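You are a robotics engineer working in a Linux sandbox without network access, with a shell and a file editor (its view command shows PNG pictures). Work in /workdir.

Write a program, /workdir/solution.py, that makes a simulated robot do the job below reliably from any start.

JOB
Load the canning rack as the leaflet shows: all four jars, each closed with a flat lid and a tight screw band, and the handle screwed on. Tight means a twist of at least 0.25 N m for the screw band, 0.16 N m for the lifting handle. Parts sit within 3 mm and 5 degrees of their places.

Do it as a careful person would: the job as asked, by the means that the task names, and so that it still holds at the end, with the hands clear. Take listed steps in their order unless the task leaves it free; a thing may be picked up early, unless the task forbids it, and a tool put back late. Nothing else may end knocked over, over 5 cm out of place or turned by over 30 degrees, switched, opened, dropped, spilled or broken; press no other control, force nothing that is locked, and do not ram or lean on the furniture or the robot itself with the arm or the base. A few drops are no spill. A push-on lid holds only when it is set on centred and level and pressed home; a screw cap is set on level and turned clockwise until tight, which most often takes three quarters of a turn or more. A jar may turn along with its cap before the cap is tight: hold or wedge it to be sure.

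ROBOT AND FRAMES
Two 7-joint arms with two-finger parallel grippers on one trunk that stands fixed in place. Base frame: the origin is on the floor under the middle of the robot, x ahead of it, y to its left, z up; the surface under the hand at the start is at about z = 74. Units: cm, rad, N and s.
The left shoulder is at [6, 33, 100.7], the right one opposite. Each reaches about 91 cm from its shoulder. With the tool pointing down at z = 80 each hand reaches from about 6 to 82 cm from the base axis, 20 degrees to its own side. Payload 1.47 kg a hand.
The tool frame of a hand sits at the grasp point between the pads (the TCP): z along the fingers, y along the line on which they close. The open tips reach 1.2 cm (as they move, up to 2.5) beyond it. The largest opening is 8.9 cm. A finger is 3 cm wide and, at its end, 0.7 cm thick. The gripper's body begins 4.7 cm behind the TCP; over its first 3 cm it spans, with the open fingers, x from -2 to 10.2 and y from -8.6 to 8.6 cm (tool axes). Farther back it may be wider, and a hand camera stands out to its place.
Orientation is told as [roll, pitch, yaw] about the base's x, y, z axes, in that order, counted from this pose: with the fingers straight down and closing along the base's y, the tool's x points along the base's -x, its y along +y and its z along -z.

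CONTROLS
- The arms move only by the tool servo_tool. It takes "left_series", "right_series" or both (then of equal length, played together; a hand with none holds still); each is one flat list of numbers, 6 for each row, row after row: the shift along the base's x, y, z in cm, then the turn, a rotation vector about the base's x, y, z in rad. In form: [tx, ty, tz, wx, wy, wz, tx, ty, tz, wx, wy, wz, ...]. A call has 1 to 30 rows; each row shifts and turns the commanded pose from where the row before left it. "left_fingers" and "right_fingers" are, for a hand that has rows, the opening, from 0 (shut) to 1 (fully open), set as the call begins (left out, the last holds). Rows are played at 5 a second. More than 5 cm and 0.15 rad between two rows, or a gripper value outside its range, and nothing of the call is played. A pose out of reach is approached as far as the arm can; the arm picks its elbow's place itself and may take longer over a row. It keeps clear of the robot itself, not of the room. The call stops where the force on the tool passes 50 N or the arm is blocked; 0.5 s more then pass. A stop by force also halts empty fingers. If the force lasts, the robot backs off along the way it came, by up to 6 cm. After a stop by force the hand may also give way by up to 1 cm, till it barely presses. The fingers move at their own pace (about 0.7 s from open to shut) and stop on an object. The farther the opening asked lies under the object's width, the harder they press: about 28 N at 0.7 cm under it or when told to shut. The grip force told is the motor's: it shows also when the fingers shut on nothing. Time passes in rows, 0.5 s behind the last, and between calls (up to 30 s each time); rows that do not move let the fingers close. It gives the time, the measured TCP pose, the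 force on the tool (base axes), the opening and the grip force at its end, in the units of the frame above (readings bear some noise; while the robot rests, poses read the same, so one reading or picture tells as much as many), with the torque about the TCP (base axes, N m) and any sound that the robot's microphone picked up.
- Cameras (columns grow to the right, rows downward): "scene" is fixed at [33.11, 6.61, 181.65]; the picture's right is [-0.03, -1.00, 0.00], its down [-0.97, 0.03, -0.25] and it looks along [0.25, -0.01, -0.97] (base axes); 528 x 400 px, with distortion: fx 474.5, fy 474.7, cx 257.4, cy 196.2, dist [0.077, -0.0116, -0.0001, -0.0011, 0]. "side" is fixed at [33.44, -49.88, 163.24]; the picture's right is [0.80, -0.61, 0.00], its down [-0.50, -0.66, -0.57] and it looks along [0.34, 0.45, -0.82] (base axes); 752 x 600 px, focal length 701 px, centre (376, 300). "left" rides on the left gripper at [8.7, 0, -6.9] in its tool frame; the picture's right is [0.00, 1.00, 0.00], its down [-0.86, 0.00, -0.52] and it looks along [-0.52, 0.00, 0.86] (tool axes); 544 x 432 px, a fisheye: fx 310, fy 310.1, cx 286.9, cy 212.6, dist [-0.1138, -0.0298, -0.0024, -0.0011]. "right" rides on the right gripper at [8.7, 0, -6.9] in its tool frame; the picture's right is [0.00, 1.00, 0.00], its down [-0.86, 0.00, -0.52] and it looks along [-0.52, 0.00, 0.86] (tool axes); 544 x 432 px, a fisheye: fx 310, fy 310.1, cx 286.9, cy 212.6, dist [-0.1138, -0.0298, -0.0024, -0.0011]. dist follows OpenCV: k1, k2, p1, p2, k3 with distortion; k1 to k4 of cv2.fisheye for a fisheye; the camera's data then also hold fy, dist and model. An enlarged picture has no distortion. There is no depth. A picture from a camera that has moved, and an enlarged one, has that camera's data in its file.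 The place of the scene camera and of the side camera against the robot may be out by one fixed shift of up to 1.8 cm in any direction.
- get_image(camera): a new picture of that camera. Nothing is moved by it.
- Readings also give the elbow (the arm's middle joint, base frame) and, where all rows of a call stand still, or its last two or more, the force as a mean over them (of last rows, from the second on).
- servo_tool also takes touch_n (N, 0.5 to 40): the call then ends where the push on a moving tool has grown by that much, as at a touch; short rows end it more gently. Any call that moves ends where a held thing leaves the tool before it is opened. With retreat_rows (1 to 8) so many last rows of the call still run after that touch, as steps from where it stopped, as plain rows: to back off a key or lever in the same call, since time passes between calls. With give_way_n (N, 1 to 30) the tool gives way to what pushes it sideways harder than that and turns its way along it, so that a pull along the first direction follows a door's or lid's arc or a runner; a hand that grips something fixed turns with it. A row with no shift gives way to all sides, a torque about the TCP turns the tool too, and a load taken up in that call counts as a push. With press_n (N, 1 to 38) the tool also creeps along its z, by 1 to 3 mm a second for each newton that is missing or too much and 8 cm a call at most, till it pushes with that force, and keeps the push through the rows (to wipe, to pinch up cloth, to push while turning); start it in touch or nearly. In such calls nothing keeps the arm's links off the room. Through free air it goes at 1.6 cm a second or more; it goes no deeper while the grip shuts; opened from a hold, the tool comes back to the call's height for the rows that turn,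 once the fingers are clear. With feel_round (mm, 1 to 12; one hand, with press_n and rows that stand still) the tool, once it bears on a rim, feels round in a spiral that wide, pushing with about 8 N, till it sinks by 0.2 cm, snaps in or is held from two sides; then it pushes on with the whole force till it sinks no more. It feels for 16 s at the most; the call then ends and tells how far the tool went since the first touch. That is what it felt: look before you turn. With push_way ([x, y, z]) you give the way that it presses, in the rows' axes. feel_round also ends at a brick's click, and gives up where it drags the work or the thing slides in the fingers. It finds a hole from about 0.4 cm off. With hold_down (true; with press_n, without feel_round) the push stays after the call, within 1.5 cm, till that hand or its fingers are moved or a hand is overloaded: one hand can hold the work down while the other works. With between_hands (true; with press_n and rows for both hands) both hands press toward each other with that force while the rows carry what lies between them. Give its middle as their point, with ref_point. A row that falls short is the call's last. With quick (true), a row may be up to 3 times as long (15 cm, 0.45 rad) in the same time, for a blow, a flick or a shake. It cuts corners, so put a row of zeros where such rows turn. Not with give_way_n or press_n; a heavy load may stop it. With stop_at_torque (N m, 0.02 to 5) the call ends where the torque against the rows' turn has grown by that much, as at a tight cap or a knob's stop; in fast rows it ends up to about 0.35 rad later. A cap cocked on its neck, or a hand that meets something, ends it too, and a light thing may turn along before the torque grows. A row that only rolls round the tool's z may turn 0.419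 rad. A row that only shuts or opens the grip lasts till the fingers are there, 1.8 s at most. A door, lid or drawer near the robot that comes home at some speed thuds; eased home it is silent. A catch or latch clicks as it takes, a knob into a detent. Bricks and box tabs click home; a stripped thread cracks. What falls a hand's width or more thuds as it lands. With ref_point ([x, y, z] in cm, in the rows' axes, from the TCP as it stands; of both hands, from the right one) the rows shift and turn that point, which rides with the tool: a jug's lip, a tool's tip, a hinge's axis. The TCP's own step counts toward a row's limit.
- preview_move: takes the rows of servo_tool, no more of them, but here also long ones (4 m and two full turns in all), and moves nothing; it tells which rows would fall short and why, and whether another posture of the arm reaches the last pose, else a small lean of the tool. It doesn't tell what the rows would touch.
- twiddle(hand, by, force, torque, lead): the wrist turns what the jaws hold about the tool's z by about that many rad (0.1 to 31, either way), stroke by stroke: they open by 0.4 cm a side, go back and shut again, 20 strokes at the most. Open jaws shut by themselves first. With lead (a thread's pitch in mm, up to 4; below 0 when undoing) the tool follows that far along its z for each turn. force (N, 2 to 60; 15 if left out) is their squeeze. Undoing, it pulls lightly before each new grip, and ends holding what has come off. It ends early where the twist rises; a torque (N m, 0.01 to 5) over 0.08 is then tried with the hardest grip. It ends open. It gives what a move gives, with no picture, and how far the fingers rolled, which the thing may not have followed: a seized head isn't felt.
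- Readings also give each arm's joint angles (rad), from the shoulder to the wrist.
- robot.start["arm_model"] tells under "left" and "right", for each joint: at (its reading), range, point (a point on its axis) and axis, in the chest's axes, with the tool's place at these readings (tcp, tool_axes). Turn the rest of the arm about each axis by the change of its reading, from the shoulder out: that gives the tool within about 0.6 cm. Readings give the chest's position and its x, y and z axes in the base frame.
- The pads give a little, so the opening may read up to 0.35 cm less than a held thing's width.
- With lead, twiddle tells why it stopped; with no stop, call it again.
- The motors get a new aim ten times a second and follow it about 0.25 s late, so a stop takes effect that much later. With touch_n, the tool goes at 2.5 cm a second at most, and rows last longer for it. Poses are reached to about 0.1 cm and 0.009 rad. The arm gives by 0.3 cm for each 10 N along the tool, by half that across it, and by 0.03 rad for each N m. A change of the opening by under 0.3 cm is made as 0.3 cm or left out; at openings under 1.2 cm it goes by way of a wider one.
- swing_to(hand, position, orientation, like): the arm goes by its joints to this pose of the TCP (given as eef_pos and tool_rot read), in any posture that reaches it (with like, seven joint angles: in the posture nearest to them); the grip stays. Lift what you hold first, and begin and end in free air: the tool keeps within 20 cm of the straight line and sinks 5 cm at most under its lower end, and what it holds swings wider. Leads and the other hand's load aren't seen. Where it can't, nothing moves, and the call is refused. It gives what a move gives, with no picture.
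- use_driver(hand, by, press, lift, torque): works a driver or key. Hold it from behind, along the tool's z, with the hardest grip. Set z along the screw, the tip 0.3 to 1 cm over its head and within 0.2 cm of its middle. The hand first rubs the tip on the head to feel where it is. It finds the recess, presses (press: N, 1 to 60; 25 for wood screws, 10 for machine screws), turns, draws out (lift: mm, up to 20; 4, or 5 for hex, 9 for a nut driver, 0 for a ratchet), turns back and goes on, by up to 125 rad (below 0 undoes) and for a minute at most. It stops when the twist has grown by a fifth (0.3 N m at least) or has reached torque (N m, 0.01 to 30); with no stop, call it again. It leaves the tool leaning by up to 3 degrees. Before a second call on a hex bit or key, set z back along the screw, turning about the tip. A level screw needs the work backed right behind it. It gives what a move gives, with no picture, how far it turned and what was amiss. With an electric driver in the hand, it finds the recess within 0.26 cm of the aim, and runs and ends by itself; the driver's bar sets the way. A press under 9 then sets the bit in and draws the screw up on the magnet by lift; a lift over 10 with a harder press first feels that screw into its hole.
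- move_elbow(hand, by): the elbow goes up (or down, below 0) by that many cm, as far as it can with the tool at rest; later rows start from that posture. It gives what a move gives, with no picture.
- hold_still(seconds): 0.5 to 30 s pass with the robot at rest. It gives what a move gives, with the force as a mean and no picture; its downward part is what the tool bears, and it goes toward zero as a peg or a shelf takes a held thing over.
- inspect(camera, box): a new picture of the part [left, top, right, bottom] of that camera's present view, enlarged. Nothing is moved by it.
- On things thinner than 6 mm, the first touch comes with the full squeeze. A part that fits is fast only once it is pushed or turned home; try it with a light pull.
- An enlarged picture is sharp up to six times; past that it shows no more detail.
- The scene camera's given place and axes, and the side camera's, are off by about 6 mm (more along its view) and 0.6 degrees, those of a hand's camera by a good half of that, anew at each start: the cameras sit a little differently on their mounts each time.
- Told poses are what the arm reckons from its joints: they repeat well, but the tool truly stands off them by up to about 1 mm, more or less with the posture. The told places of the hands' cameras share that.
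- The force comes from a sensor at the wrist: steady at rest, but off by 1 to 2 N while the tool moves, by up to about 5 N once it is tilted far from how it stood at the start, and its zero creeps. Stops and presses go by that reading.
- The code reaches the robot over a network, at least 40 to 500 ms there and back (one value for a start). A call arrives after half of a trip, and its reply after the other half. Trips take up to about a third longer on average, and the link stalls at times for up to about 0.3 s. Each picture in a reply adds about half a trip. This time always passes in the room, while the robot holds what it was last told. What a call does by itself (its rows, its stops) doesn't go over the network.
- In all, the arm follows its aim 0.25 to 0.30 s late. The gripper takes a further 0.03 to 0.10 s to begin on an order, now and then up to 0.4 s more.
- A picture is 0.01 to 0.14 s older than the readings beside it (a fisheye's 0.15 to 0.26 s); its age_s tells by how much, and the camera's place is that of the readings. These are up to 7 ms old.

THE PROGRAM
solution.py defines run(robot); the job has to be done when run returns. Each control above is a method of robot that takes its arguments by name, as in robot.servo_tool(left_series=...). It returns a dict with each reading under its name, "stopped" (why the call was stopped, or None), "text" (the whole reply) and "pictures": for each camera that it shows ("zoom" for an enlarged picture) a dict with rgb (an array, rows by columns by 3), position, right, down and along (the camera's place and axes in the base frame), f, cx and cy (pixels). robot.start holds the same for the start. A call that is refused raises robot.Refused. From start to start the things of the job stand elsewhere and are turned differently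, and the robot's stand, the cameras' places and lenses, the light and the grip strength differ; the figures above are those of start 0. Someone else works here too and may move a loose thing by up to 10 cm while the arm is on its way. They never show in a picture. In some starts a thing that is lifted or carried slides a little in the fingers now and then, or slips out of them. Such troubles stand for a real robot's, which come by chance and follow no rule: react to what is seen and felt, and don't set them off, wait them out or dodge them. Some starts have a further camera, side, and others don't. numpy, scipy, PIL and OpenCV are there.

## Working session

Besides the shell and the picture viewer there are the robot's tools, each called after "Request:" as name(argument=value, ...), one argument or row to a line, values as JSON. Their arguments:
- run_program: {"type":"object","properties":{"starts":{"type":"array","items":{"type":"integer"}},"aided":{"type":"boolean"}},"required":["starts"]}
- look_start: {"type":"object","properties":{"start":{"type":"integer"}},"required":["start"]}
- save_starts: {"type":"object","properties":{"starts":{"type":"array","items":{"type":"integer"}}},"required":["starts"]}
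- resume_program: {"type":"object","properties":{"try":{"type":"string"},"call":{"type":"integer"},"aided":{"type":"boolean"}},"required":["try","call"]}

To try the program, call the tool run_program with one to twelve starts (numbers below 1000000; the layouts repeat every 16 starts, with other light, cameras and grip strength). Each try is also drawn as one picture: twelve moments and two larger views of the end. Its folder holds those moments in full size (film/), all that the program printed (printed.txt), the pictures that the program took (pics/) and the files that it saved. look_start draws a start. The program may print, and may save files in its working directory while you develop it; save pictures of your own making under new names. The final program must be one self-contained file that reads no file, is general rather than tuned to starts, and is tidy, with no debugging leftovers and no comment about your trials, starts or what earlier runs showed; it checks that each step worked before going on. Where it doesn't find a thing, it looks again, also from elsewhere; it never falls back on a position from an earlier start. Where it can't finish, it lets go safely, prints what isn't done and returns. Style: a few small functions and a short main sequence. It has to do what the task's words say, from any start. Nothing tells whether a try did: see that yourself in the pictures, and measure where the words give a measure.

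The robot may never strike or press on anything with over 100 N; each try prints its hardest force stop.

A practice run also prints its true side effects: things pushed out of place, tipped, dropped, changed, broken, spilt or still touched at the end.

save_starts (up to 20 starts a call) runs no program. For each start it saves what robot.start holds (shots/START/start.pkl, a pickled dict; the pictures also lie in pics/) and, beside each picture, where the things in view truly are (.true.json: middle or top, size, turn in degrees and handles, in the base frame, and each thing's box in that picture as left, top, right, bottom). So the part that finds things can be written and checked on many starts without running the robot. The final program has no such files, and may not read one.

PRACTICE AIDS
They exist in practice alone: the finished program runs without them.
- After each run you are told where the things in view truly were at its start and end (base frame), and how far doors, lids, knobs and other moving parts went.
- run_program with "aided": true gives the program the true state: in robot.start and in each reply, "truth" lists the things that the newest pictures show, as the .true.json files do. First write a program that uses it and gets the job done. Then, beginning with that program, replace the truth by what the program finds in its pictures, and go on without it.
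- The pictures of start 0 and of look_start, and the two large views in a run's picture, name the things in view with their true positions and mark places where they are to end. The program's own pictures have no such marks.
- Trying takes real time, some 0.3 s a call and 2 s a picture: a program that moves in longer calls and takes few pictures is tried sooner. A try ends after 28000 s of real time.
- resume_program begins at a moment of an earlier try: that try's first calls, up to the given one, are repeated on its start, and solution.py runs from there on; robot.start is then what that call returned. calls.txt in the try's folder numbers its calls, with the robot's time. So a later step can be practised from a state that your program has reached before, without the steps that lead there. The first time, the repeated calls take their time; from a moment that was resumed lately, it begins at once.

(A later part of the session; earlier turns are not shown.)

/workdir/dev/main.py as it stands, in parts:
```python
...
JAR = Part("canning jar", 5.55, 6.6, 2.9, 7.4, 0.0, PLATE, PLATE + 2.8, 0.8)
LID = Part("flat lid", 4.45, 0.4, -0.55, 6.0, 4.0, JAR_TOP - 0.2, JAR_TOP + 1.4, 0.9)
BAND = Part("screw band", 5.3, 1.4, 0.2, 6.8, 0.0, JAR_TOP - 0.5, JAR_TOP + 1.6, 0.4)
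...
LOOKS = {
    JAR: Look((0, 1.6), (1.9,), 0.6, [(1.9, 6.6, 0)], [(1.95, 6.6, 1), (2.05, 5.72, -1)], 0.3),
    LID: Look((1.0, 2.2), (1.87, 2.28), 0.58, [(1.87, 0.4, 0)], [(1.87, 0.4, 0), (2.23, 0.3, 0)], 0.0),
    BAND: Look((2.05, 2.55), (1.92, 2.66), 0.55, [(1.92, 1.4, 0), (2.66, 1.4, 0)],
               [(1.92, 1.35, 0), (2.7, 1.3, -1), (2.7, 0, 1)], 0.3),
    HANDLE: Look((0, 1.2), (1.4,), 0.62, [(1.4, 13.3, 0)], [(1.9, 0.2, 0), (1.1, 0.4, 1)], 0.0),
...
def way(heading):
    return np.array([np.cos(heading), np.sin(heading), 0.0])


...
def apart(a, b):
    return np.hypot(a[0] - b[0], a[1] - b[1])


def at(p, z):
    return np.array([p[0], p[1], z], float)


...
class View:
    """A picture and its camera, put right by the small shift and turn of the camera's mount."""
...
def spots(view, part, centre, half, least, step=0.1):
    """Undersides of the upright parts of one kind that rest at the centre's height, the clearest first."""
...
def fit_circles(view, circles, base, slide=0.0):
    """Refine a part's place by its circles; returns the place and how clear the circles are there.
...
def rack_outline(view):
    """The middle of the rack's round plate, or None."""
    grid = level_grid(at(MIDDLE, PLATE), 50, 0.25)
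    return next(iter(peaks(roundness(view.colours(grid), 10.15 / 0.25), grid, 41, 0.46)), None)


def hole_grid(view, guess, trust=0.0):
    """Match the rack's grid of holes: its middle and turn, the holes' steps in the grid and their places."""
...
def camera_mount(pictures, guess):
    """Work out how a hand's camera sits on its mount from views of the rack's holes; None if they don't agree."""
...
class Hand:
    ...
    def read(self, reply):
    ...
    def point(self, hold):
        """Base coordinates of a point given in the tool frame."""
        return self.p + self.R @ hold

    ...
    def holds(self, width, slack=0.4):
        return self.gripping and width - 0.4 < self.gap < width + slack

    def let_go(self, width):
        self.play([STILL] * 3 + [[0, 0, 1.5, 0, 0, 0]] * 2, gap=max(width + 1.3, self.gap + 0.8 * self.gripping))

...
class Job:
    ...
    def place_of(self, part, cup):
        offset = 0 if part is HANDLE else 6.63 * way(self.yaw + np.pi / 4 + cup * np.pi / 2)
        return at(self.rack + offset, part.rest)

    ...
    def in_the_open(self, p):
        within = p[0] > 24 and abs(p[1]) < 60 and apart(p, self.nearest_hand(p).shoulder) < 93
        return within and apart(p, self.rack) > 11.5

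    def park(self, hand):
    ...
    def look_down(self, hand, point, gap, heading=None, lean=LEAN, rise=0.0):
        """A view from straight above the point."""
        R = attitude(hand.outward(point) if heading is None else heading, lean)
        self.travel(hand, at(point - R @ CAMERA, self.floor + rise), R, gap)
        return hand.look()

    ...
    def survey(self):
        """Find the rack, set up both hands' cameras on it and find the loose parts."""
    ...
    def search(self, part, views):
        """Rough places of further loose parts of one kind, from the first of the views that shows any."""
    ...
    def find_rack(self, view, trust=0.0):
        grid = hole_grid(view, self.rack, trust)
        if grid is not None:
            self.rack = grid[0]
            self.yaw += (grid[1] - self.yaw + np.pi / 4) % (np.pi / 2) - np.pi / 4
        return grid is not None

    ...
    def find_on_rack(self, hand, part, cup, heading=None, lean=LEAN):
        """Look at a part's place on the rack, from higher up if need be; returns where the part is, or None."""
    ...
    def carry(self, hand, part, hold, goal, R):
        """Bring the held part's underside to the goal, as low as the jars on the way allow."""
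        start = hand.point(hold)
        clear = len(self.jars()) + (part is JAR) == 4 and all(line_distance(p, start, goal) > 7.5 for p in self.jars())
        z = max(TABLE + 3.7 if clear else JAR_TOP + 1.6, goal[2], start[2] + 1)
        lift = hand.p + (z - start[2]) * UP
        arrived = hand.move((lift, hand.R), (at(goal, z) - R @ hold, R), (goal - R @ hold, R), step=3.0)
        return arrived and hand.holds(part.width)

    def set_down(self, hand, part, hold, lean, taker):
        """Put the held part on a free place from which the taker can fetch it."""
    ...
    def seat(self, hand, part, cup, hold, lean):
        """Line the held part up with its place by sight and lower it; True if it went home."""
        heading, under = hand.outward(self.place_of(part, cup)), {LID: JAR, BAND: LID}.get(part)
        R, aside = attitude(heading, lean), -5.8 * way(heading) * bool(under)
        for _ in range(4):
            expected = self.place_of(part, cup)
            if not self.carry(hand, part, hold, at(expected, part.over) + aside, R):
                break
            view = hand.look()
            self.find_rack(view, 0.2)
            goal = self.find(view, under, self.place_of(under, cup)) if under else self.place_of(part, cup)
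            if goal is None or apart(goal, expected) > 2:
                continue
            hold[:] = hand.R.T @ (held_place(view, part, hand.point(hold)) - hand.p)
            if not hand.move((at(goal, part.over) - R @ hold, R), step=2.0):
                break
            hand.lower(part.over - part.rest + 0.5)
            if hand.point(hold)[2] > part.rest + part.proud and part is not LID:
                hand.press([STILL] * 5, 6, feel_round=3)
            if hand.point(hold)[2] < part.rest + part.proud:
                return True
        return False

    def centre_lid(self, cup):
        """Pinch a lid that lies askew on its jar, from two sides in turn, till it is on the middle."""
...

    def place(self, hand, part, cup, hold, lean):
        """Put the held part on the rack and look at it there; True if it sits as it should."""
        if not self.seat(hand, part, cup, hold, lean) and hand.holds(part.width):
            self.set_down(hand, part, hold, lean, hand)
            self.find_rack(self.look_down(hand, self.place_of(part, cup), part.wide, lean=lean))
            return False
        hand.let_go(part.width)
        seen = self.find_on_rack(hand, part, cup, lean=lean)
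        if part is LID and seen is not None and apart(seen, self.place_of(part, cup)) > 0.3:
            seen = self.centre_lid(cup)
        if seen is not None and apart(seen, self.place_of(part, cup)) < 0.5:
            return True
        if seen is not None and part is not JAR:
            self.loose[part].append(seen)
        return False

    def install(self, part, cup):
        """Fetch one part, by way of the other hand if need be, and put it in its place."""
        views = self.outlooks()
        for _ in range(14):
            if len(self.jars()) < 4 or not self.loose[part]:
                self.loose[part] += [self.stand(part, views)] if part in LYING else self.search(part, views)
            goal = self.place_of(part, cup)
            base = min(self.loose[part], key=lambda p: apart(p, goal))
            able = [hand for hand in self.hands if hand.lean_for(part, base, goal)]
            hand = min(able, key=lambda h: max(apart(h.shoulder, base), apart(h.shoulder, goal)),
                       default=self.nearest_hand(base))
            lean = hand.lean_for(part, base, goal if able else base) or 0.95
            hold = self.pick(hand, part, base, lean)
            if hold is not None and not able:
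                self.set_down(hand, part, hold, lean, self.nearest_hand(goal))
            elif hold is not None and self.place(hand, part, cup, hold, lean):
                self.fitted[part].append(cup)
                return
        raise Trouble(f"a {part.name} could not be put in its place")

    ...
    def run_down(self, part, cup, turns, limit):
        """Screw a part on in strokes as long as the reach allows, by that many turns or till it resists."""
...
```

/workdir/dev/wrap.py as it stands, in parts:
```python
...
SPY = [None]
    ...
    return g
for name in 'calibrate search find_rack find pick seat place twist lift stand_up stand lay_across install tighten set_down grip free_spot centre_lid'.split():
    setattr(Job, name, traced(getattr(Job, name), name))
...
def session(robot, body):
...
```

View /workdir/v/b.png

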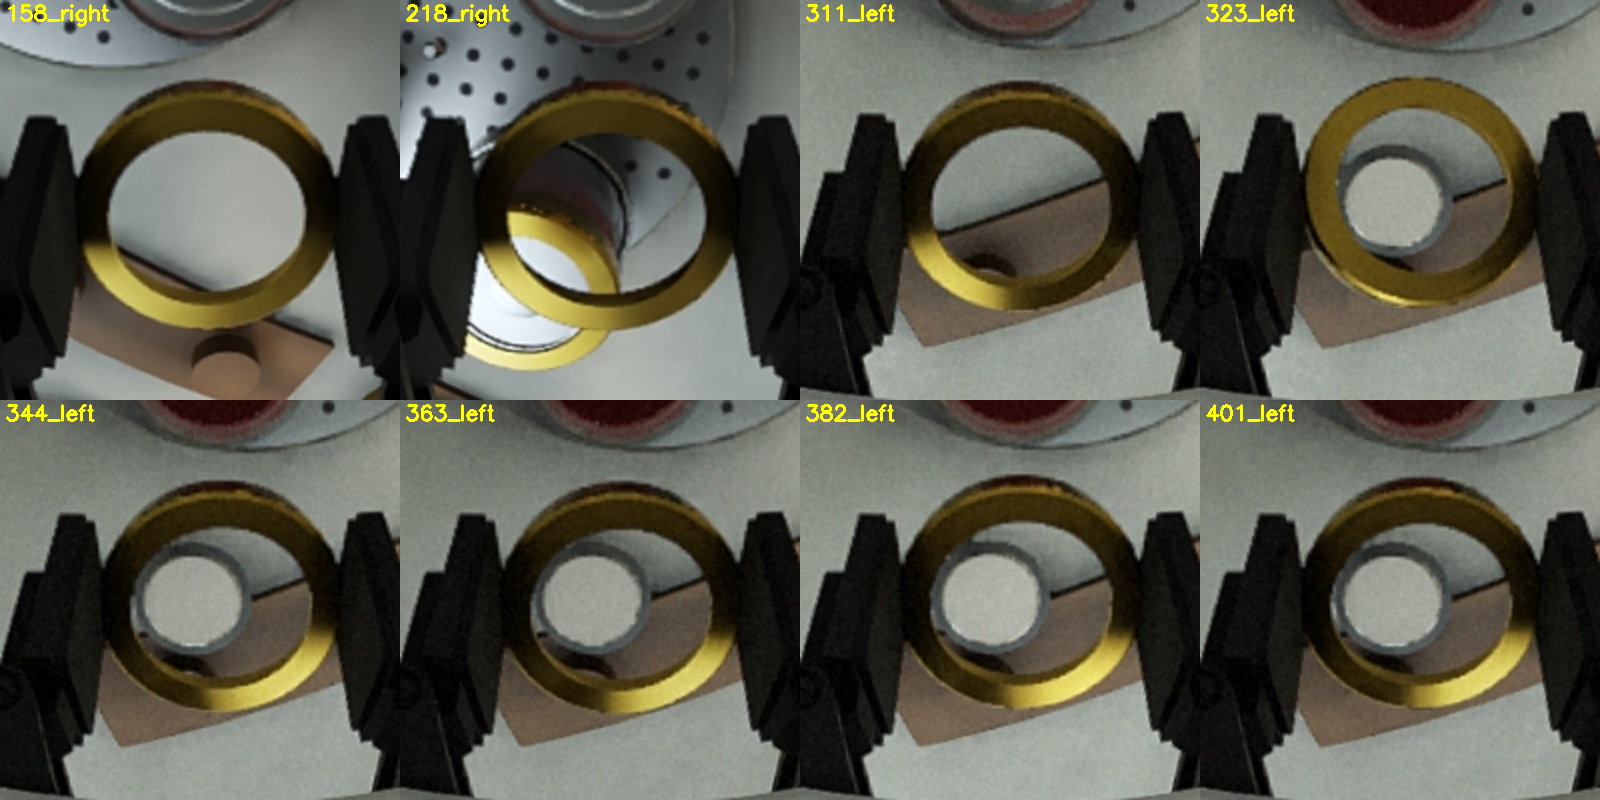

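```bash
cd /workdir && cat > solution.py <<'E'
import numpy as np
def run(robot):
    s=robot.start
    print({k:s[k] for k in s if k.startswith('left_') and 'joint' not in k and 'elbow' not in k}, s['stopped'])
    for cam in 'left','scene':
        r=robot.get_image(camera=cam)
        for t in r['truth']:
            if abs(t['centre'][0]-63.9)<3.5 and abs(t['centre'][1]-11.2)<3.5 or t['name']=='canning rack': print(cam,t['name'],t['centre'],t.get('tilt'))
E
cat dev/resume3.py
```

```text
# usage: resume3.py run call 'body source' [extra.py] -> solution.py for resume_program; state rebuilt from the try's pictures
import sys,json,glob,pickle,cv2,numpy as np
run,call,body=sys.argv[1],int(sys.argv[2]),sys.argv[3]
G={}; exec(open('dev/main.py').read(),G)
calls=[int(l.split()[0]) for l in open(f'runs/{run}/calls.txt') if 'get_image' in l]
fs=sorted([f for f in glob.glob(f'runs/{run}/pics/*.png') if '/000_' not in f],key=lambda f:int(f.split('/')[-1].split('_')[0]))
def load(f):
    p=json.load(open(f[:-4]+'.json')); p['rgb']=cv2.imread(f)[...,::-1].copy(); p['position']=np.array(p['position']); p['cam']=f[:-4].split('_')[-1]; return p
P=[load(f) for n,f in zip(calls,fs) if n<=call]
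rack=G['rack_outline'](G['View'](P[0]))
m={h:G['camera_mount']([p for p in P if p['cam']==h][:3],rack).tolist() for h in ('left','right')}
yaw=0.0
for p in P:
    if p['cam'] in m:
        g=G['hole_grid'](G['View'](p,m[p['cam']]),rack)
        if g is not None: rack=g[0]; yaw+=(g[1]-yaw+np.pi/4)%(np.pi/2)-np.pi/4
print('rack',rack,'yaw',yaw,'cups',[(rack+6.63*G['way'](yaw+np.pi/4+k*np.pi/2)).round(1)[:2].tolist() for k in range(4)])
S=pickle.load(open('shots/0/start.pkl','rb'))
am={k:{'point':np.array(v['point']).tolist()} for k,v in S['arm_model'].items() if k in('left','right')}
src=open('dev/main.py').read()+open('dev/wrap.py').read()+f'''
def body(job):
    for h in job.hands: h.mount=np.array({m}[h.name]); h.parked=h.p[2]>100
    job.rack=np.array({rack.tolist()}); job.yaw={yaw}
{body}
class R2:
    def __init__(s,r):
        s.r=r; s.Refused=r.Refused; s.start=dict(r.hold_still(seconds=0.5)); s.start['arm_model']={am}; s.start['pictures']={{'scene':0}}
    def __getattr__(s,n): return getattr(s.r,n)
def run(robot): session(R2(robot),body)
'''
if len(sys.argv)>4: src+=open(sys.argv[4]).read()
open('solution.py','w').write(src)
```

Request:
resume_program(
  try="063_start304",
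  call=269,
  aided=true,
)

```text
start 304: the program ran to its end; ended at 513 s after 2 calls; force stops 0; side effects: cn band2 is still touched; picture: runs/064_start304/film.png
truly, at the start (base frame, cm): canning rack middle [69.5, 8.1, 75.4], turned 105.0 degrees; canning jar middle [70.3, 33.3, 77.3], turned -16.0 degrees; flat lid middle [52.0, 17.0, 76.2], turned -90.0 degrees; canning jar middle [66.4, 25.3, 77.3], turned -177.0 degrees; flat lid middle [52.0, 9.0, 76.2], turned -90.0 degrees; canning jar middle [79.8, 46.5, 77.3], turned 151.0 degrees; flat lid middle [52.0, 1.0, 76.2], turned -90.0 degrees; canning jar middle [86.8, 34.0, 77.3], turned 166.0 degrees; flat lid middle [52.0, -7.0, 76.2], turned -90.0 degrees; screw band middle [61.1, -14.5, 74.7], turned -176.0 degrees; screw band middle [80.7, -21.1, 74.7], turned -177.0 degrees; screw band middle [42.1, -3.6, 74.7], turned 98.0 degrees; screw band middle [51.7, -17.6, 74.7], turned 9.0 degrees; lifting handle middle [63.0, -36.6, 75.7], turned 157.0 degrees; lid stand middle [52.0, 5.0, 75.0], turned -90.0 degrees
truly, at the end (base frame, cm): canning rack middle [69.6, 7.7, 75.4], turned 104.0 degrees; canning jar middle [75.3, 4.3, 78.2], turned -102.0 degrees; flat lid middle [64.4, 11.0, 81.6], turned -93.0 degrees; canning jar middle [66.2, 2.1, 78.2], turned 114.0 degrees; flat lid middle [75.4, 4.3, 81.5], turned -149.0 degrees; canning jar middle [73.1, 13.3, 78.2], turned 125.0 degrees; flat lid middle [66.3, 2.0, 81.5], turned -115.0 degrees; canning jar middle [64.0, 11.1, 78.2], turned 145.0 degrees; flat lid middle [73.1, 13.3, 81.5], turned -66.0 degrees; screw band middle [66.2, 2.1, 81.2], turned 67.0 degrees; screw band middle [75.3, 4.3, 81.2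], turned 39.0 degrees; screw band middle [58.5, 13.3, 83.8], turned 123.0 degrees; screw band middle [51.7, -17.6, 74.7], turned 9.0 degrees; lifting handle middle [63.0, -36.6, 75.7], turned 157.0 degrees; lid stand middle [52.0, 5.0, 75.0], turned -90.0 degrees; leaflet middle [96.5, -2.3, 87.3], turned -88.0 degrees
{'left_eef_pos': [58.48, 13.31, 85.91], 'left_tool_rot': [-0.002, 0.452, 2.779], 'left_ft_force': [0.3, 0.0, 1.0], 'left_wrist_torque': [0.05, 0.11, -0.04], 'left_finger_gap': 5.27, 'left_grip_force': 27.2} None
left canning rack [69.6, 7.7, 75.4] 0
left flat lid [64.4, 11.0, 81.6] 4
left canning jar [64.0, 11.1, 78.2] 0
scene canning rack [69.6, 7.7, 75.4] 0
scene flat lid [64.4, 11.0, 81.6] 4
scene canning jar [64.0, 11.1, 78.2] 0
```

Request:
resume_program(
  try="063_start304",
  call=271,
  aided=true,
)

```text
start 304: the program ran to its end; ended at 518 s after 2 calls; force stops 0; side effects: cn band2 is still touched; picture: runs/065_start304/film.png
truly, at the start (base frame, cm): canning rack middle [69.5, 8.1, 75.4], turned 105.0 degrees; canning jar middle [70.3, 33.3, 77.3], turned -16.0 degrees; flat lid middle [52.0, 17.0, 76.2], turned -90.0 degrees; canning jar middle [66.4, 25.3, 77.3], turned -177.0 degrees; flat lid middle [52.0, 9.0, 76.2], turned -90.0 degrees; canning jar middle [79.8, 46.5, 77.3], turned 151.0 degrees; flat lid middle [52.0, 1.0, 76.2], turned -90.0 degrees; canning jar middle [86.8, 34.0, 77.3], turned 166.0 degrees; flat lid middle [52.0, -7.0, 76.2], turned -90.0 degrees; screw band middle [61.1, -14.5, 74.7], turned -176.0 degrees; screw band middle [80.7, -21.1, 74.7], turned -177.0 degrees; screw band middle [42.1, -3.6, 74.7], turned 98.0 degrees; screw band middle [51.7, -17.6, 74.7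], turned 9.0 degrees; lifting handle middle [63.0, -36.6, 75.7], turned 157.0 degrees; lid stand middle [52.0, 5.0, 75.0], turned -90.0 degrees
truly, at the end (base frame, cm): canning rack middle [69.6, 7.7, 75.4], turned 104.0 degrees; canning jar middle [75.3, 4.3, 78.2], turned -102.0 degrees; flat lid middle [64.4, 11.0, 81.6], turned -93.0 degrees; canning jar middle [66.2, 2.1, 78.2], turned 114.0 degrees; flat lid middle [75.4, 4.3, 81.5], turned -149.0 degrees; canning jar middle [73.1, 13.3, 78.2], turned 125.0 degrees; flat lid middle [66.3, 2.0, 81.5], turned -115.0 degrees; canning jar middle [64.0, 11.1, 78.2], turned 145.0 degrees; flat lid middle [73.1, 13.3, 81.5], turned -66.0 degrees; screw band middle [66.2, 2.1, 81.2], turned 67.0 degrees; screw band middle [75.3, 4.3, 81.2], turned 39.0 degrees; screw band middle [64.4, 11.0, 82.1], turned 123.0 degrees; screw band middle [51.7, -17.6, 74.7], turned 9.0 degrees; lifting handle middle [63.0, -36.6, 75.7], turned 157.0 degrees; lid stand middle [52.0, 5.0, 75.0], turned -90.0 degrees; leaflet middle [96.5, -2.3, 87.3], turned -88.0 degrees
{'left_eef_pos': [64.41, 11.03, 84.2], 'left_tool_rot': [0.0, 0.452, 2.779], 'left_ft_force': [0.2, -0.2, 1.0], 'left_wrist_torque': [0.07, 0.1, -0.03], 'left_finger_gap': 5.27, 'left_grip_force': 27.1} stopped in row 12 (left hand): the force on the tool changed by as much as was asked; the commanded pose now lies on the row's line, as far along as the tool got
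left canning rack [69.6, 7.7, 75.4] 0
left flat lid [64.4, 11.0, 81.6] 4
left canning jar [64.0, 11.1, 78.2] 0
left screw band [64.4, 11.0, 82.1] 5
scene canning rack [69.6, 7.7, 75.4] 0
scene flat lid [64.4, 11.0, 81.6] 4
scene canning jar [64.0, 11.1, 78.2] 0
scene screw band [64.4, 11.0, 82.1] 5
```

Request:
resume_program(
  try="063_start304",
  call=272,
  aided=true,
)

```text
start 304: the program ran to its end; ended at 520 s after 2 calls; force stops 0; side effects: none; picture: runs/066_start304/film.png
truly, at the start (base frame, cm): canning rack middle [69.5, 8.1, 75.4], turned 105.0 degrees; canning jar middle [70.3, 33.3, 77.3], turned -16.0 degrees; flat lid middle [52.0, 17.0, 76.2], turned -90.0 degrees; canning jar middle [66.4, 25.3, 77.3], turned -177.0 degrees; flat lid middle [52.0, 9.0, 76.2], turned -90.0 degrees; canning jar middle [79.8, 46.5, 77.3], turned 151.0 degrees; flat lid middle [52.0, 1.0, 76.2], turned -90.0 degrees; canning jar middle [86.8, 34.0, 77.3], turned 166.0 degrees; flat lid middle [52.0, -7.0, 76.2], turned -90.0 degrees; screw band middle [61.1, -14.5, 74.7], turned -176.0 degrees; screw band middle [80.7, -21.1, 74.7], turned -177.0 degrees; screw band middle [42.1, -3.6, 74.7], turned 98.0 degrees; screw band middle [51.7, -17.6, 74.7], turned 9.0 degrees; lifting handle middle [63.0, -36.6, 75.7], turned 157.0 degrees; lid stand middle [52.0, 5.0, 75.0], turned -90.0 degrees
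truly, at the end (base frame, cm): canning rack middle [69.6, 7.7, 75.4], turned 104.0 degrees; canning jar middle [75.3, 4.3, 78.2], turned -102.0 degrees; flat lid middle [64.5, 10.8, 81.6], turned -109.0 degrees; canning jar middle [66.2, 2.1, 78.2], turned 114.0 degrees; flat lid middle [75.4, 4.3, 81.5], turned -149.0 degrees; canning jar middle [73.1, 13.3, 78.2], turned 125.0 degrees; flat lid middle [66.3, 2.0, 81.5], turned -115.0 degrees; canning jar middle [64.0, 11.1, 78.2], turned 145.0 degrees; flat lid middle [73.1, 13.3, 81.5], turned -66.0 degrees; screw band middle [66.2, 2.1, 81.2], turned 67.0 degrees; screw band middle [75.3, 4.3, 81.2], turned 39.0 degrees; screw band middle [65.0, 10.4, 81.7], turned 95.0 degrees; screw band middle [51.7, -17.6, 74.7], turned 9.0 degrees; lifting handle middle [63.0, -36.6, 75.7], turned 157.0 degrees; lid stand middle [52.0, 5.0, 75.0], turned -90.0 degrees; leaflet middle [96.5, -2.3, 87.3], turned -88.0 degrees
{'left_eef_pos': [64.34, 11.0, 87.23], 'left_tool_rot': [0.0, 0.45, 2.779], 'left_ft_force': [-0.2, -0.4, 1.2], 'left_wrist_torque': [0.08, 0.05, -0.03], 'left_finger_gap': 6.6, 'left_grip_force': 0.1} None
left canning rack [69.6, 7.7, 75.4] 0
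left flat lid [64.5, 10.8, 81.6] 6
left canning jar [64.0, 11.1, 78.2] 0
left screw band [65.0, 10.4, 81.7] 36
scene canning rack [69.6, 7.7, 75.4] 0
scene flat lid [64.5, 10.8, 81.6] 6
scene canning jar [64.0, 11.1, 78.2] 0
scene screw band [65.0, 10.4, 81.7] 36
```

```bash
cd /workdir && cat > dev/lidtrack.py <<'E'
# usage: lidtrack.py run x y : offset of the lid near x,y from its cup in each hand picture
import sys,json,glob,cv2,numpy as np
sys.path.insert(0,'dev')
from main import *
run=sys.argv[1]; q=np.array([float(sys.argv[2]),float(sys.argv[3]),0])
calls=[int(l.split()[0]) for l in open(f'runs/{run}/calls.txt') if 'get_image' in l]
fs=sorted([f for f in glob.glob(f'runs/{run}/pics/*.png') if '/000_' not in f],key=lambda f:int(f.split('/')[-1].split('_')[0]))
def load(f):
    p=json.load(open(f[:-4]+'.json')); p['rgb']=cv2.imread(f)[...,::-1].copy(); p['position']=np.array(p['position']); p['cam']=f[:-4].split('_')[-1]; p['f_']=f.split('/')[-1]; return p
P=[load(f) for n,f in zip(calls,fs)]
rack=rack_outline(View(P[0]))
m={h:camera_mount([p for p in P if p['cam']==h][:3],rack) for h in ('left','right')}
yaw=0.0
for n,p in zip(calls,P):
    if p['cam'] in m and n<int(sys.argv[4]):
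        v=View(p,m[p['cam']]); g=hole_grid(v,rack)
        if g is None: continue
        rack=g[0]; yaw+=(g[1]-yaw+np.pi/4)%(np.pi/2)-np.pi/4
        cup=min([rack+6.63*way(yaw+np.pi/4+k*np.pi/2) for k in range(4)],key=lambda c:apart(c,q)); cup=at(cup,LID.rest)
        s=[x for x in spots(v,LID,cup,3,0.42) if apart(x,cup)<2.5]
        if s: print(n,p['f_'],'cam off',round(apart(v.position,cup),1),(fit_circles(v,LOOKS[LID].top,s[0])[0]-cup)[:2].round(2))
E
python3 dev/lidtrack.py 063_start304 64 11.1 275
```

```text
5 006_left.png cam off 6.6 [ 0.81 -1.72]
7 009_left.png cam off 4.3 [ 1.41 -0.57]
9 011_left.png cam off 4.9 [1.54 0.07]
15 019_right.png cam off 7.5 [-0.01 -2.24]
17 022_right.png cam off 5.2 [-0.66 -1.51]
109 134_left.png cam off 0.5 [ 0.25 -0.12]
125 153_right.png cam off 26.4 [ 0.19 -0.02]
130 158_right.png cam off 9.8 [ 0.25 -0.03]
135 164_right.png cam off 9.3 [ 0.29 -0.07]
139 168_left.png cam off 8.8 [ 0.27 -0.05]
146 177_left.png cam off 8.8 [ 0.26 -0.05]
153 185_left.png cam off 8.9 [ 0.26 -0.04]
162 195_left.png cam off 9.0 [ 0.27 -0.06]
183 218_right.png cam off 12.8 [ 0.24 -0.05]
190 225_right.png cam off 13.2 [ 0.27 -0.1 ]
194 230_left.png cam off 13.1 [ 0.26 -0.06]
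201 238_left.png cam off 13.1 [ 0.24 -0.05]
208 245_left.png cam off 13.1 [ 0.24 -0.05]
215 253_left.png cam off 13.0 [ 0.25 -0.05]
224 263_left.png cam off 13.6 [ 0.2  -0.03]
244 284_left.png cam off 13.5 [ 0.21 -0.05]
262 303_left.png cam off 13.5 [ 0.2  -0.04]
264 305_left.png cam off 26.6 [-0.25 -0.4 ]
269 311_left.png cam off 0.8 [ 0.34 -0.13]
```

```bash
cd /workdir && cat > dev/lidseat.py <<'E'
import sys,pickle,glob,cv2,numpy as np
sys.path.insert(0,'dev')
from main import *
from multiprocessing import Pool
def one(f):
    try: L=pickle.load(open(f,'rb'))
    except Exception: return []
    out=[]
    for q in L:
        T=q.get('truth') or []
        if q['cam'] not in('left','right') or not q['mount']: continue
        for t in T:
            if t['name']!='flat lid' or not 81<t['centre'][2]<82.2 or apart(t['centre'],q['position'])>2: continue
            if any(b['name']=='screw band' and apart(b['centre'],t['centre'])<2 for b in T): continue
            jar=[j for j in T if j['name']=='canning jar' and apart(j['centre'],t['centre'])<2]
            if not jar: continue
            v=View(dict(q,rgb=cv2.imdecode(q['rgb'],1)),q['mount'][0]); g=hole_grid(v,q['rack'],0.2)
            if g is None: continue
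            cup=at(min([g[0]+6.63*way(g[1]+np.pi/4+k*np.pi/2) for k in range(4)],key=lambda c:apart(c,t['centre'])),LID.rest)
            s=[x for x in spots(v,LID,cup,3,0.42) if apart(x,cup)<2.5]
            if not s: out.append((f.split('/')[1],q['n'],None)); continue
            p=fit_circles(v,LOOKS[LID].top,min(s,key=lambda p:apart(p,cup)))[0]
            held=any(b['name']=='screw band' and b['centre'][2]>82.5 and apart(b['centre'],t['centre'])<8 for b in T)
            out.append((f.split('/')[1],q['n'],apart(p,cup),apart(t['centre'],jar[0]['centre']),t['tilt'],t['centre'][2],held,(p-cup)[:2],apart(jar[0]['centre'],cup)))
    return out
if __name__=='__main__':
    fs=sorted(glob.glob('runs/0[4-6]*/log.pkl'))
    with Pool(2) as p: R=sum(p.map(one,fs),[])
    pickle.dump(R,open('/tmp/ls.pkl','wb'))
    print(len(R),'not found',[r for r in R if r[2] is None])
    R=[r for r in R if r[2] is not None]
    for held in False,True:
        a=np.array([r[2] for r in R if r[6]==held and r[4]<=1])
        print('band stage' if held else 'lid stage','level',len(a),np.percentile(a,[50,90,95,99,100]).round(2),[(th,int((a>th).sum())) for th in (.15,.18,.2,.22,.25,.3)])
        print('  tilted',[(r[0],r[1],round(r[2],2),round(r[3],2),r[4],r[5]) for r in R if r[6]==held and r[4]>1])
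E
time python3 dev/lidseat.py
```

```text
362 not found []
lid stage level 204 [0.08 0.16 0.2  0.26 0.32] [(0.15, 27), (0.18, 16), (0.2, 10), (0.22, 4), (0.25, 4), (0.3, 1)]
  tilted [('044_start96', 95, np.float64(0.31), np.float64(0.22), 3, 81.6), ('044_start96', 126, np.float64(0.31), np.float64(0.3), 4, 81.6), ('044_start96', 133, np.float64(0.27), np.float64(0.28), 3, 81.6), ('047_start101', 88, np.float64(0.44), np.float64(0.45), 5, 81.6), ('047_start106', 106, np.float64(0.35), np.float64(0.4), 4, 81.6), ('047_start106', 113, np.float64(0.43), np.float64(0.54), 5, 81.6), ('047_start106', 120, np.float64(0.41), np.float64(0.36), 4, 81.6), ('055_start10', 146, np.float64(0.24), np.float64(0.22), 3, 81.6), ('055_start9', 245, np.float64(0.13), np.float64(0.2), 180, 81.7), ('061_start126', 131, np.float64(0.09), np.float64(0.32), 3, 81.6), ('061_start129', 98, np.float64(0.23), np.float64(0.36), 4, 81.6), ('061_start138', 94, np.float64(0.79), np.float64(0.72), 8, 81.7), ('061_start138', 101, np.float64(0.27), np.float64(0.22), 3, 81.6)]
band stage level 142 [0.1  0.18 0.21 0.3  0.31] [(0.15, 30), (0.18, 20), (0.2, 10), (0.22, 7), (0.25, 6), (0.3, 1)]
  tilted [('044_start96', 313, np.float64(0.31), np.float64(0.32), 4, 81.6), ('061_start129', 185, np.float64(0.19), np.float64(0.32), 4, 81.6), ('061_start138', 185, np.float64(0.3), np.float64(0.22), 3, 81.6)]
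real	0m30.755s
user	0m48.654s
sys	0m4.867s
```

```bash
cd /workdir && grep -n -m1 -A14 "install BAND" runs/062_start136/trace.txt | cut -c1-230; grep -n -m1 -B12 "seat .* BAND" runs/062_start136/trace.txt | cut -c1-230
```

```text
227-      . 126 servo r [] [ 76.38 -23.15  78.98] [ 0.    0.45 -3.01] F [-0.1  0.   0.2] T [-0.02 -0.01 -0.01] 6.84 0.1 q [ 0.07  0.79  0.08  1.6  -0.15  0.31  0.11] 
228-      . 127 servo r ['touch_n'] [ 76.4  -23.25  76.84] [ 0.    0.45 -3.01] F [0.2 0.  0.3] T [-0.01  0.03  0.01] 6.84 0.0 q [ 0.07  0.83  0.07  1.59 -0.15  0.27  0.12] 
229-      . 128 servo r ['right_fingers'] [ 76.4  -23.25  76.83] [ 0.    0.45 -3.01] F [0.3 0.1 0.2] T [-0.02  0.04  0.  ] 5.36 27.8 q [ 0.07  0.83  0.07  1.59 -0.15  0.27  0.12] 
230-  = 128 grip  right BAND [ 76.4  -23.23  74.  ] 0.132 0.450 -> True 
231-  = 128 pick  right BAND [ 76.32 -23.64  74.  ] 0.450 -> [-1.23 -0.    2.55] 
232-      . 129 servo r [] [ 60.33 -13.38  85.93] [-0.    0.45 -2.8 ] F [ 0.2 -0.2  0.3] T [0.   0.04 0.03] 5.36 27.6 q [ 0.16  0.29  0.17  2.21 -0.17  0.2   0.13] 
233-      pic 35 130 right
234-  = 130 find_rack   0.200 -> True err [-0.03  0.14] -0.1
235-  = 130 find   LID [ 65.78 -11.3   81.3 ] -> [ 65.74 -11.41  81.3 ] err [-0.06  0.09 -0.  ]
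236-  = 130 held_place  BAND [ 60.34 -13.37  83.1 ] -> [ 60.27 -13.29  83.13] err [-0.03  0.11  0.03]
237-      . 131 servo r [] [ 65.75 -11.49  85.84] [ 0.    0.45 -2.79] F [-0.2  0.   0.2] T [-0.02 -0.01  0.  ] 5.36 27.9 q [ 0.18  0.45  0.16  1.96 -0.19  0.3   0.13] 
238-      . 132 servo r ['touch_n'] [ 65.81 -11.47  83.85] [ 0.    0.45 -2.79] F [ 0.3 -0.3  0.3] T [ 0.06 -0.03  0.02] 5.36 27.8 q [ 0.2   0.49  0.14  1.96 -0.2   0.25  0.14] stopped in row 13 (right hand): the force on the tool 
239:  = 132 seat  right BAND 2 [-1.25 -0.09  2.5 ] 0.450 -> True 
```

```bash
cd /workdir && cat > dev/bandseat.py <<'E'
import glob,re,numpy as np
def vec(s): return np.array(s.split(),float)
rows=[]
for f in sorted(glob.glob('runs/0[3-6]*/trace.txt')):
    L=open(f).read().split('\n')
    for i,l in enumerate(L):
        if re.match(r'  = \d+ seat .* BAND',l):
            j=i
            while j>0 and 'held_place' not in L[j]: j-=1
            if i-j>6: continue
            try:
                m=re.search(r'BAND \[(.*?)\] -> \[(.*?)\]',L[j]); g,h=vec(m[1]),vec(m[2])
                fl=re.search(r'LID \[(.*?)\] -> \[(.*?)\]',L[j-1]); off=np.linalg.norm((vec(fl[2])-vec(fl[1]))[:2])
                k=j
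                while 'servo' not in L[k]: k-=1
                P=lambda l: vec(re.search(r'\] \[(.*?)\] \[',l)[1])
                z0=P(L[k])[2]; ends=[P(x)[2]-z0 for x in L[j+2:i] if 'servo' in x]
                rows.append((f.split('/')[1],l.split()[1],round(off,2),round(h[2]-g[2],2),[round(h[2]+e,2) for e in ends],l.split('->')[1].strip()))
            except Exception as e: pass
z=np.array([r[4][0] for r in rows]); print(len(rows),np.percentile(z,[0,1,5,50,95,99,100]))
z2=np.array([r[4][0]-r[3] for r in rows]); print('without slide',np.percentile(z2,[0,1,5,50,95,99,100]))
for r in rows:
    if r[4][0]>81.22 or r[2]>0.27: print(r)
E
python3 dev/bandseat.py | sed 's/np.float64//g'
```

```text
297 [80.84   80.88   80.91   81.02   81.266  81.4512 81.87  ]
without slide [80.85   80.8996 80.94   80.99   81.262  81.3916 82.04  ]
('030_start33', '147', (0.28), (-0.06), [(80.92)], 'True')
('030_start35', '195', (0.33), (0.07), [(81.05)], 'True')
('030_start37', '147', (0.02), (0.1), [(81.38)], 'True')
('030_start37', '398', (0.38), (-0.01), [(80.99)], 'True')
('030_start40', '249', (0.28), (0.04), [(81.01)], 'True')
('030_start42', '183', (0.34), (0.1), [(81.07)], 'True')
('030_start44', '137', (0.28), (0.03), [(81.03)], 'True')
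('030_start46', '516', (0.33), (0.05), [(81.04)], 'True')
('030_start49', '383', (0.28), (-0.04), [(80.95)], 'True')
('033_start73', '291', (0.29), (0.17), [(81.14)], 'True')
('033_start77', '283', (0.32), (0.02), [(81.35)], 'True')
('039_start64', '293', (0.09), (0.06), [(81.45), (81.05)], 'True')
('039_start81', '305', (0.28), (0.03), [(81.04)], 'True')
('039_start82', '252', (0.34), (0.07), [(81.54), (81.01)], 'True')
('039_start87', '306', (0.1), (-0.17), [(81.87), (81.06)], 'True')
('044_start84', '321', (0.3), (0.01), [(80.96)], 'True')
('044_start93', '242', (0.14), (0.13), [(81.48), (81.05)], 'True')
('044_start95', '374', (0.18), (0.08), [(81.37)], 'True')
('044_start96', '315', (0.31), (-0.05), [(81.38)], 'True')
('044_start97', '303', (0.19), (0.01), [(81.29)], 'True')
('047_start102', '140', (0.14), (0.07), [(81.33)], 'True')
('047_start103', '191', (0.08), (0.11), [(81.38)], 'True')
('047_start103', '305', (0.11), (0.37), [(81.34)], 'True')
('047_start104', '185', (0.15), (-0.04), [(81.26)], 'True')
('047_start106', '312', (0.07), (-0.07), [(81.26)], 'True')
('061_start126', '193', (0.07), (-0.01), [(81.24)], 'True')
('061_start126', '255', (0.3), (0.01), [(80.98)], 'True')
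('061_start129', '188', (0.19), (0.06), [(81.44), (80.97)], 'True')
('061_start132', '141', (0.08), (0.01), [(81.3)], 'True')
('061_start132', '361', (0.31), (-0.02), [(80.97)], 'True')
('061_start135', '348', (0.09), (0.33), [(81.34)], 'True')
('061_start138', '187', (0.31), (0.05), [(81.25)], 'True')
```

```bash
cd /workdir && sed -e "s/seat .\* BAND/seat .* '+PART+r'/; s/r'BAND \\\\\[/PART+r' \\\\[/" dev/bandseat.py > /dev/null; cat > dev/seatz.py <<'E'
import glob,re,numpy as np
def vec(s): return np.array(s.split(),float)
for PART,rest in ('JAR',74.9),('HANDLE',75.35),('LID',81.3):
  rows=[]
  for f in sorted(glob.glob('runs/0[4-6]*/trace.txt')):
    L=open(f).read().split('\n')
    for i,l in enumerate(L):
        if re.match(r'  = \d+ seat .* '+PART,l):
            j=i
            while j>0 and 'held_place' not in L[j]: j-=1
            if i-j>6: continue
            try:
                m=re.search(PART+r' \[(.*?)\] -> \[(.*?)\]',L[j]); g,h=vec(m[1]),vec(m[2])
                k=j
                while 'servo' not in L[k]: k-=1
                P=lambda l: vec(re.search(r'\] \[(.*?)\] \[',l)[1])
                z0=P(L[k])[2]; ends=[P(x)[2]-z0 for x in L[j+2:i] if 'servo' in x]
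                rows.append([round(float(h[2]+e-rest),2) for e in ends])
            except Exception as e: pass
  rows=[r for r in rows if r]
  z=np.array([r[0] for r in rows]); print(PART,len(rows),np.percentile(z,[0,1,5,50,90,95,99,100]).round(2),[r for r in rows if r[0]>0.3][:30])
E
python3 dev/seatz.py
```

```text
JAR 247 [-0.39 -0.3  -0.06  0.07  1.57  1.67  1.74  1.78] [[1.56, -0.0], [1.67, -0.09], [1.71, 0.06], [1.68, 0.08], [1.58, -0.04], [1.73, 0.11], [1.56, -0.01], [1.67, 0.02], [1.78, 0.06], [1.57, -0.03], [1.58, -0.03], [0.64], [1.55, -0.04], [1.59, 0.05], [1.66, -0.0], [1.72, -0.01], [1.75, 0.04], [1.63, 0.08], [1.68, 0.02], [1.77, 0.05], [1.61, 0.05], [1.61, -0.08], [1.63, -0.03], [1.58, -0.07], [1.67, -0.06], [1.56, -0.05], [1.61, -0.02], [1.51, -0.08], [1.53, -0.12], [1.68, 0.03]]
HANDLE 40 [-0.06 -0.06 -0.06 -0.03 -0.01  0.    0.01  0.01] []
LID 209 [-0.02  0.02  0.34  0.52  0.63  0.67  0.72  0.72] [[0.55], [0.4], [0.52], [0.49], [0.37], [0.58], [0.53], [0.48], [0.49], [0.57], [0.49], [0.46], [0.46], [0.62], [0.35], [0.43], [0.62], [0.61], [0.67], [0.64], [0.58], [0.4], [0.72], [0.63], [0.44], [0.51], [0.49], [0.62], [0.4], [0.45]]
```

```bash
cd /workdir && python3 - <<'E'
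s=open('dev/main.py').read()
def rep(a,b):
    global s
    assert s.count(a)==1,a
    s=s.replace(a,b)
rep('''            if hand.point(hold)[2] > part.rest + part.proud and part is not LID:
''','''            if hand.point(hold)[2] > part.rest + part.proud / 2 and part is not LID:
''')
rep('''JAR_TOP + 1.6, goal[2], start[2] + 1)
''','''JAR_TOP + 1.6, goal[2], start[2] + 1 + 3 * on_rack)
''')
rep('''        start = hand.point(hold)
        clear =''','''        start = hand.point(hold)
        on_rack = apart(start, self.rack) < 8
        clear =''')
rep('''    def place(self, hand, part, cup, hold, lean):
        """Put the held part on the rack and look at it there; True if it sits as it should."""
        if not self.seat(hand, part, cup, hold, lean) and hand.holds(part.width):
            self.set_down(hand, part, hold, lean, hand)
            self.find_rack(self.look_down(hand, self.place_of(part, cup), part.wide, lean=lean))
            return False
        hand.let_go(part.width)
        seen = self.find_on_rack(hand, part, cup, lean=lean)
        if part is LID and seen is not None and apart(seen, self.place_of(part, cup)) > 0.3:
            seen = self.centre_lid(cup)
        if seen is not None and apart(seen, self.place_of(part, cup)) < 0.5:
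            return True
        if seen is not None and part is not JAR:
            self.loose[part].append(seen)
        return False
''','''    def sits(self, hand, part, cup, lean):
        """Look whether a part sits in its place; a lid is centred if need be, a cocked part counts as loose."""
        seen = self.find_on_rack(hand, part, cup, lean=lean)
        if part is LID and seen is not None and apart(seen, self.place_of(part, cup)) > 0.3:
            seen = self.centre_lid(cup)
        if seen is not None and apart(seen, self.place_of(part, cup)) < 0.5:
            return True
        if seen is not None and part is not JAR:
            self.loose[part].append(seen)
        return False

    def place(self, hand, part, cup, hold, lean):
        """Put the held part on the rack, or else back on the table; True if it sits as it should."""
        if self.seat(hand, part, cup, hold, lean) or not hand.holds(part.width):
            hand.let_go(part.width)
            return self.sits(hand, part, cup, lean)
        self.set_down(hand, part, hold, lean, hand)
        if part is not BAND:
            self.find_rack(self.look_down(hand, self.place_of(part, cup), part.wide, lean=lean))
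        elif not self.sits(hand, LID, cup, lean):
            self.fitted[LID].remove(cup)
            self.install(LID, cup)
        return False
''')
rep('''            if hold is not None and not able:
''','''            if hold is not None and not (able and self.in_the_open(base)):
''')
open('dev/main.py','w').write(s)
E
awk 'length>120' dev/main.py; cat dev/inject.py; sed -i "s/'calibrate search/'sits calibrate search/" dev/wrap.py
```

```text
import random
def body(job):
    rnd = random.Random(int(abs(job.hands[0].p[0]) * 100) + 7); armed = [None]; play = Hand.play; count = {JAR: 0, HANDLE: 0}
    def cut(hand, rows, gap=None, **how):
        kind = armed[0]
        if kind and hand.gripping and len(rows) > 6 and not how and gap is None:
            path = hand.p + np.cumsum(np.array(rows)[:, :3], 0)
            ks = [k for k in range(2, len(rows) - 2) if kind is HANDLE or 3 < apart(path[k - 1], job.rack) < 13]
            if ks:
                k = rnd.choice(ks); armed[0] = None; count[kind] += 1
                play(hand, rows[:k]); print('>> DROP', kind.name, hand.p, round(apart(hand.p, job.rack), 1), file=LOG)
                play(hand, [np.array(rows[k]) * f for f in (0.1, 0.2, 0.3)], gap=8.9)
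                hand.stopped = 'dropped'; job.robot.get_image(camera=hand.name)
                print('>> LIES', [(t['centre'], t['tilt']) for t in SPY[0].truth if t['name'] == kind.name and (t['tilt'] or t['centre'][2] not in (77.3, 78.2))], file=LOG)
                return False
        return play(hand, rows, gap, **how)
    Hand.play = cut
    job.survey()
    jars = np.mean(job.loose[JAR], axis=0)
    cups = sorted(range(4), key=lambda cup: -apart(job.place_of(JAR, cup), jars))
    chosen = rnd.sample(cups, 2)
    for cup in cups:
        armed[0] = JAR if cup in chosen else None
        job.install(JAR, cup)
    armed[0] = HANDLE
    job.floor = TABLE + 19
    job.install(HANDLE, 0)
def run(robot): session(robot, body)
```

```bash
cd /workdir && cat > dev/x10.py <<'E'

import random
def body(job):
    global held_place
    rnd = random.Random(int(abs(job.hands[0].p[0]) * 100) + 7); real = held_place; sits = Job.sits
    job.survey()
    jars = np.mean(job.loose[JAR], axis=0)
    cups = sorted(range(4), key=lambda cup: -apart(job.place_of(JAR, cup), jars))
    for cup in cups: job.install(JAR, cup)
    held_place = lambda v, p, g: real(v, p, g) + rnd.uniform(0.3, 0.55) * way(rnd.uniform(0, 6.3))
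    Job.sits = lambda self, hand, part, cup, lean: self.find_on_rack(hand, part, cup, lean=lean) is not None
    for cup in cups: job.install(LID, cup)
    held_place = real; Job.sits = sits
    def state(tag, cup):
        job.park(job.hands[0]); job.park(job.hands[1]); job.robot.get_image(camera='scene'); c = job.place_of(JAR, cup)
        T = {t['name']: t for t in SPY[0].truth if apart(t['centre'], c) < 2.5}; j = T['canning jar']['centre']
        print(tag, cup, [(n.split()[-1], round(float(apart(t['centre'], j)), 2), t['centre'][2], t['tilt']) for n, t in T.items() if n != 'canning jar'], end=' ' if tag != 'run' else '\n')
    for cup in cups:
        state('lid', cup); job.install(BAND, cup); state('band', cup); job.run_down(BAND, cup, 1.35, 0.25); state('run', cup)
def run(robot): session(robot, body)
E
cat dev/main.py dev/wrap.py dev/x10.py > solution.py
```

```text
(no output)
```

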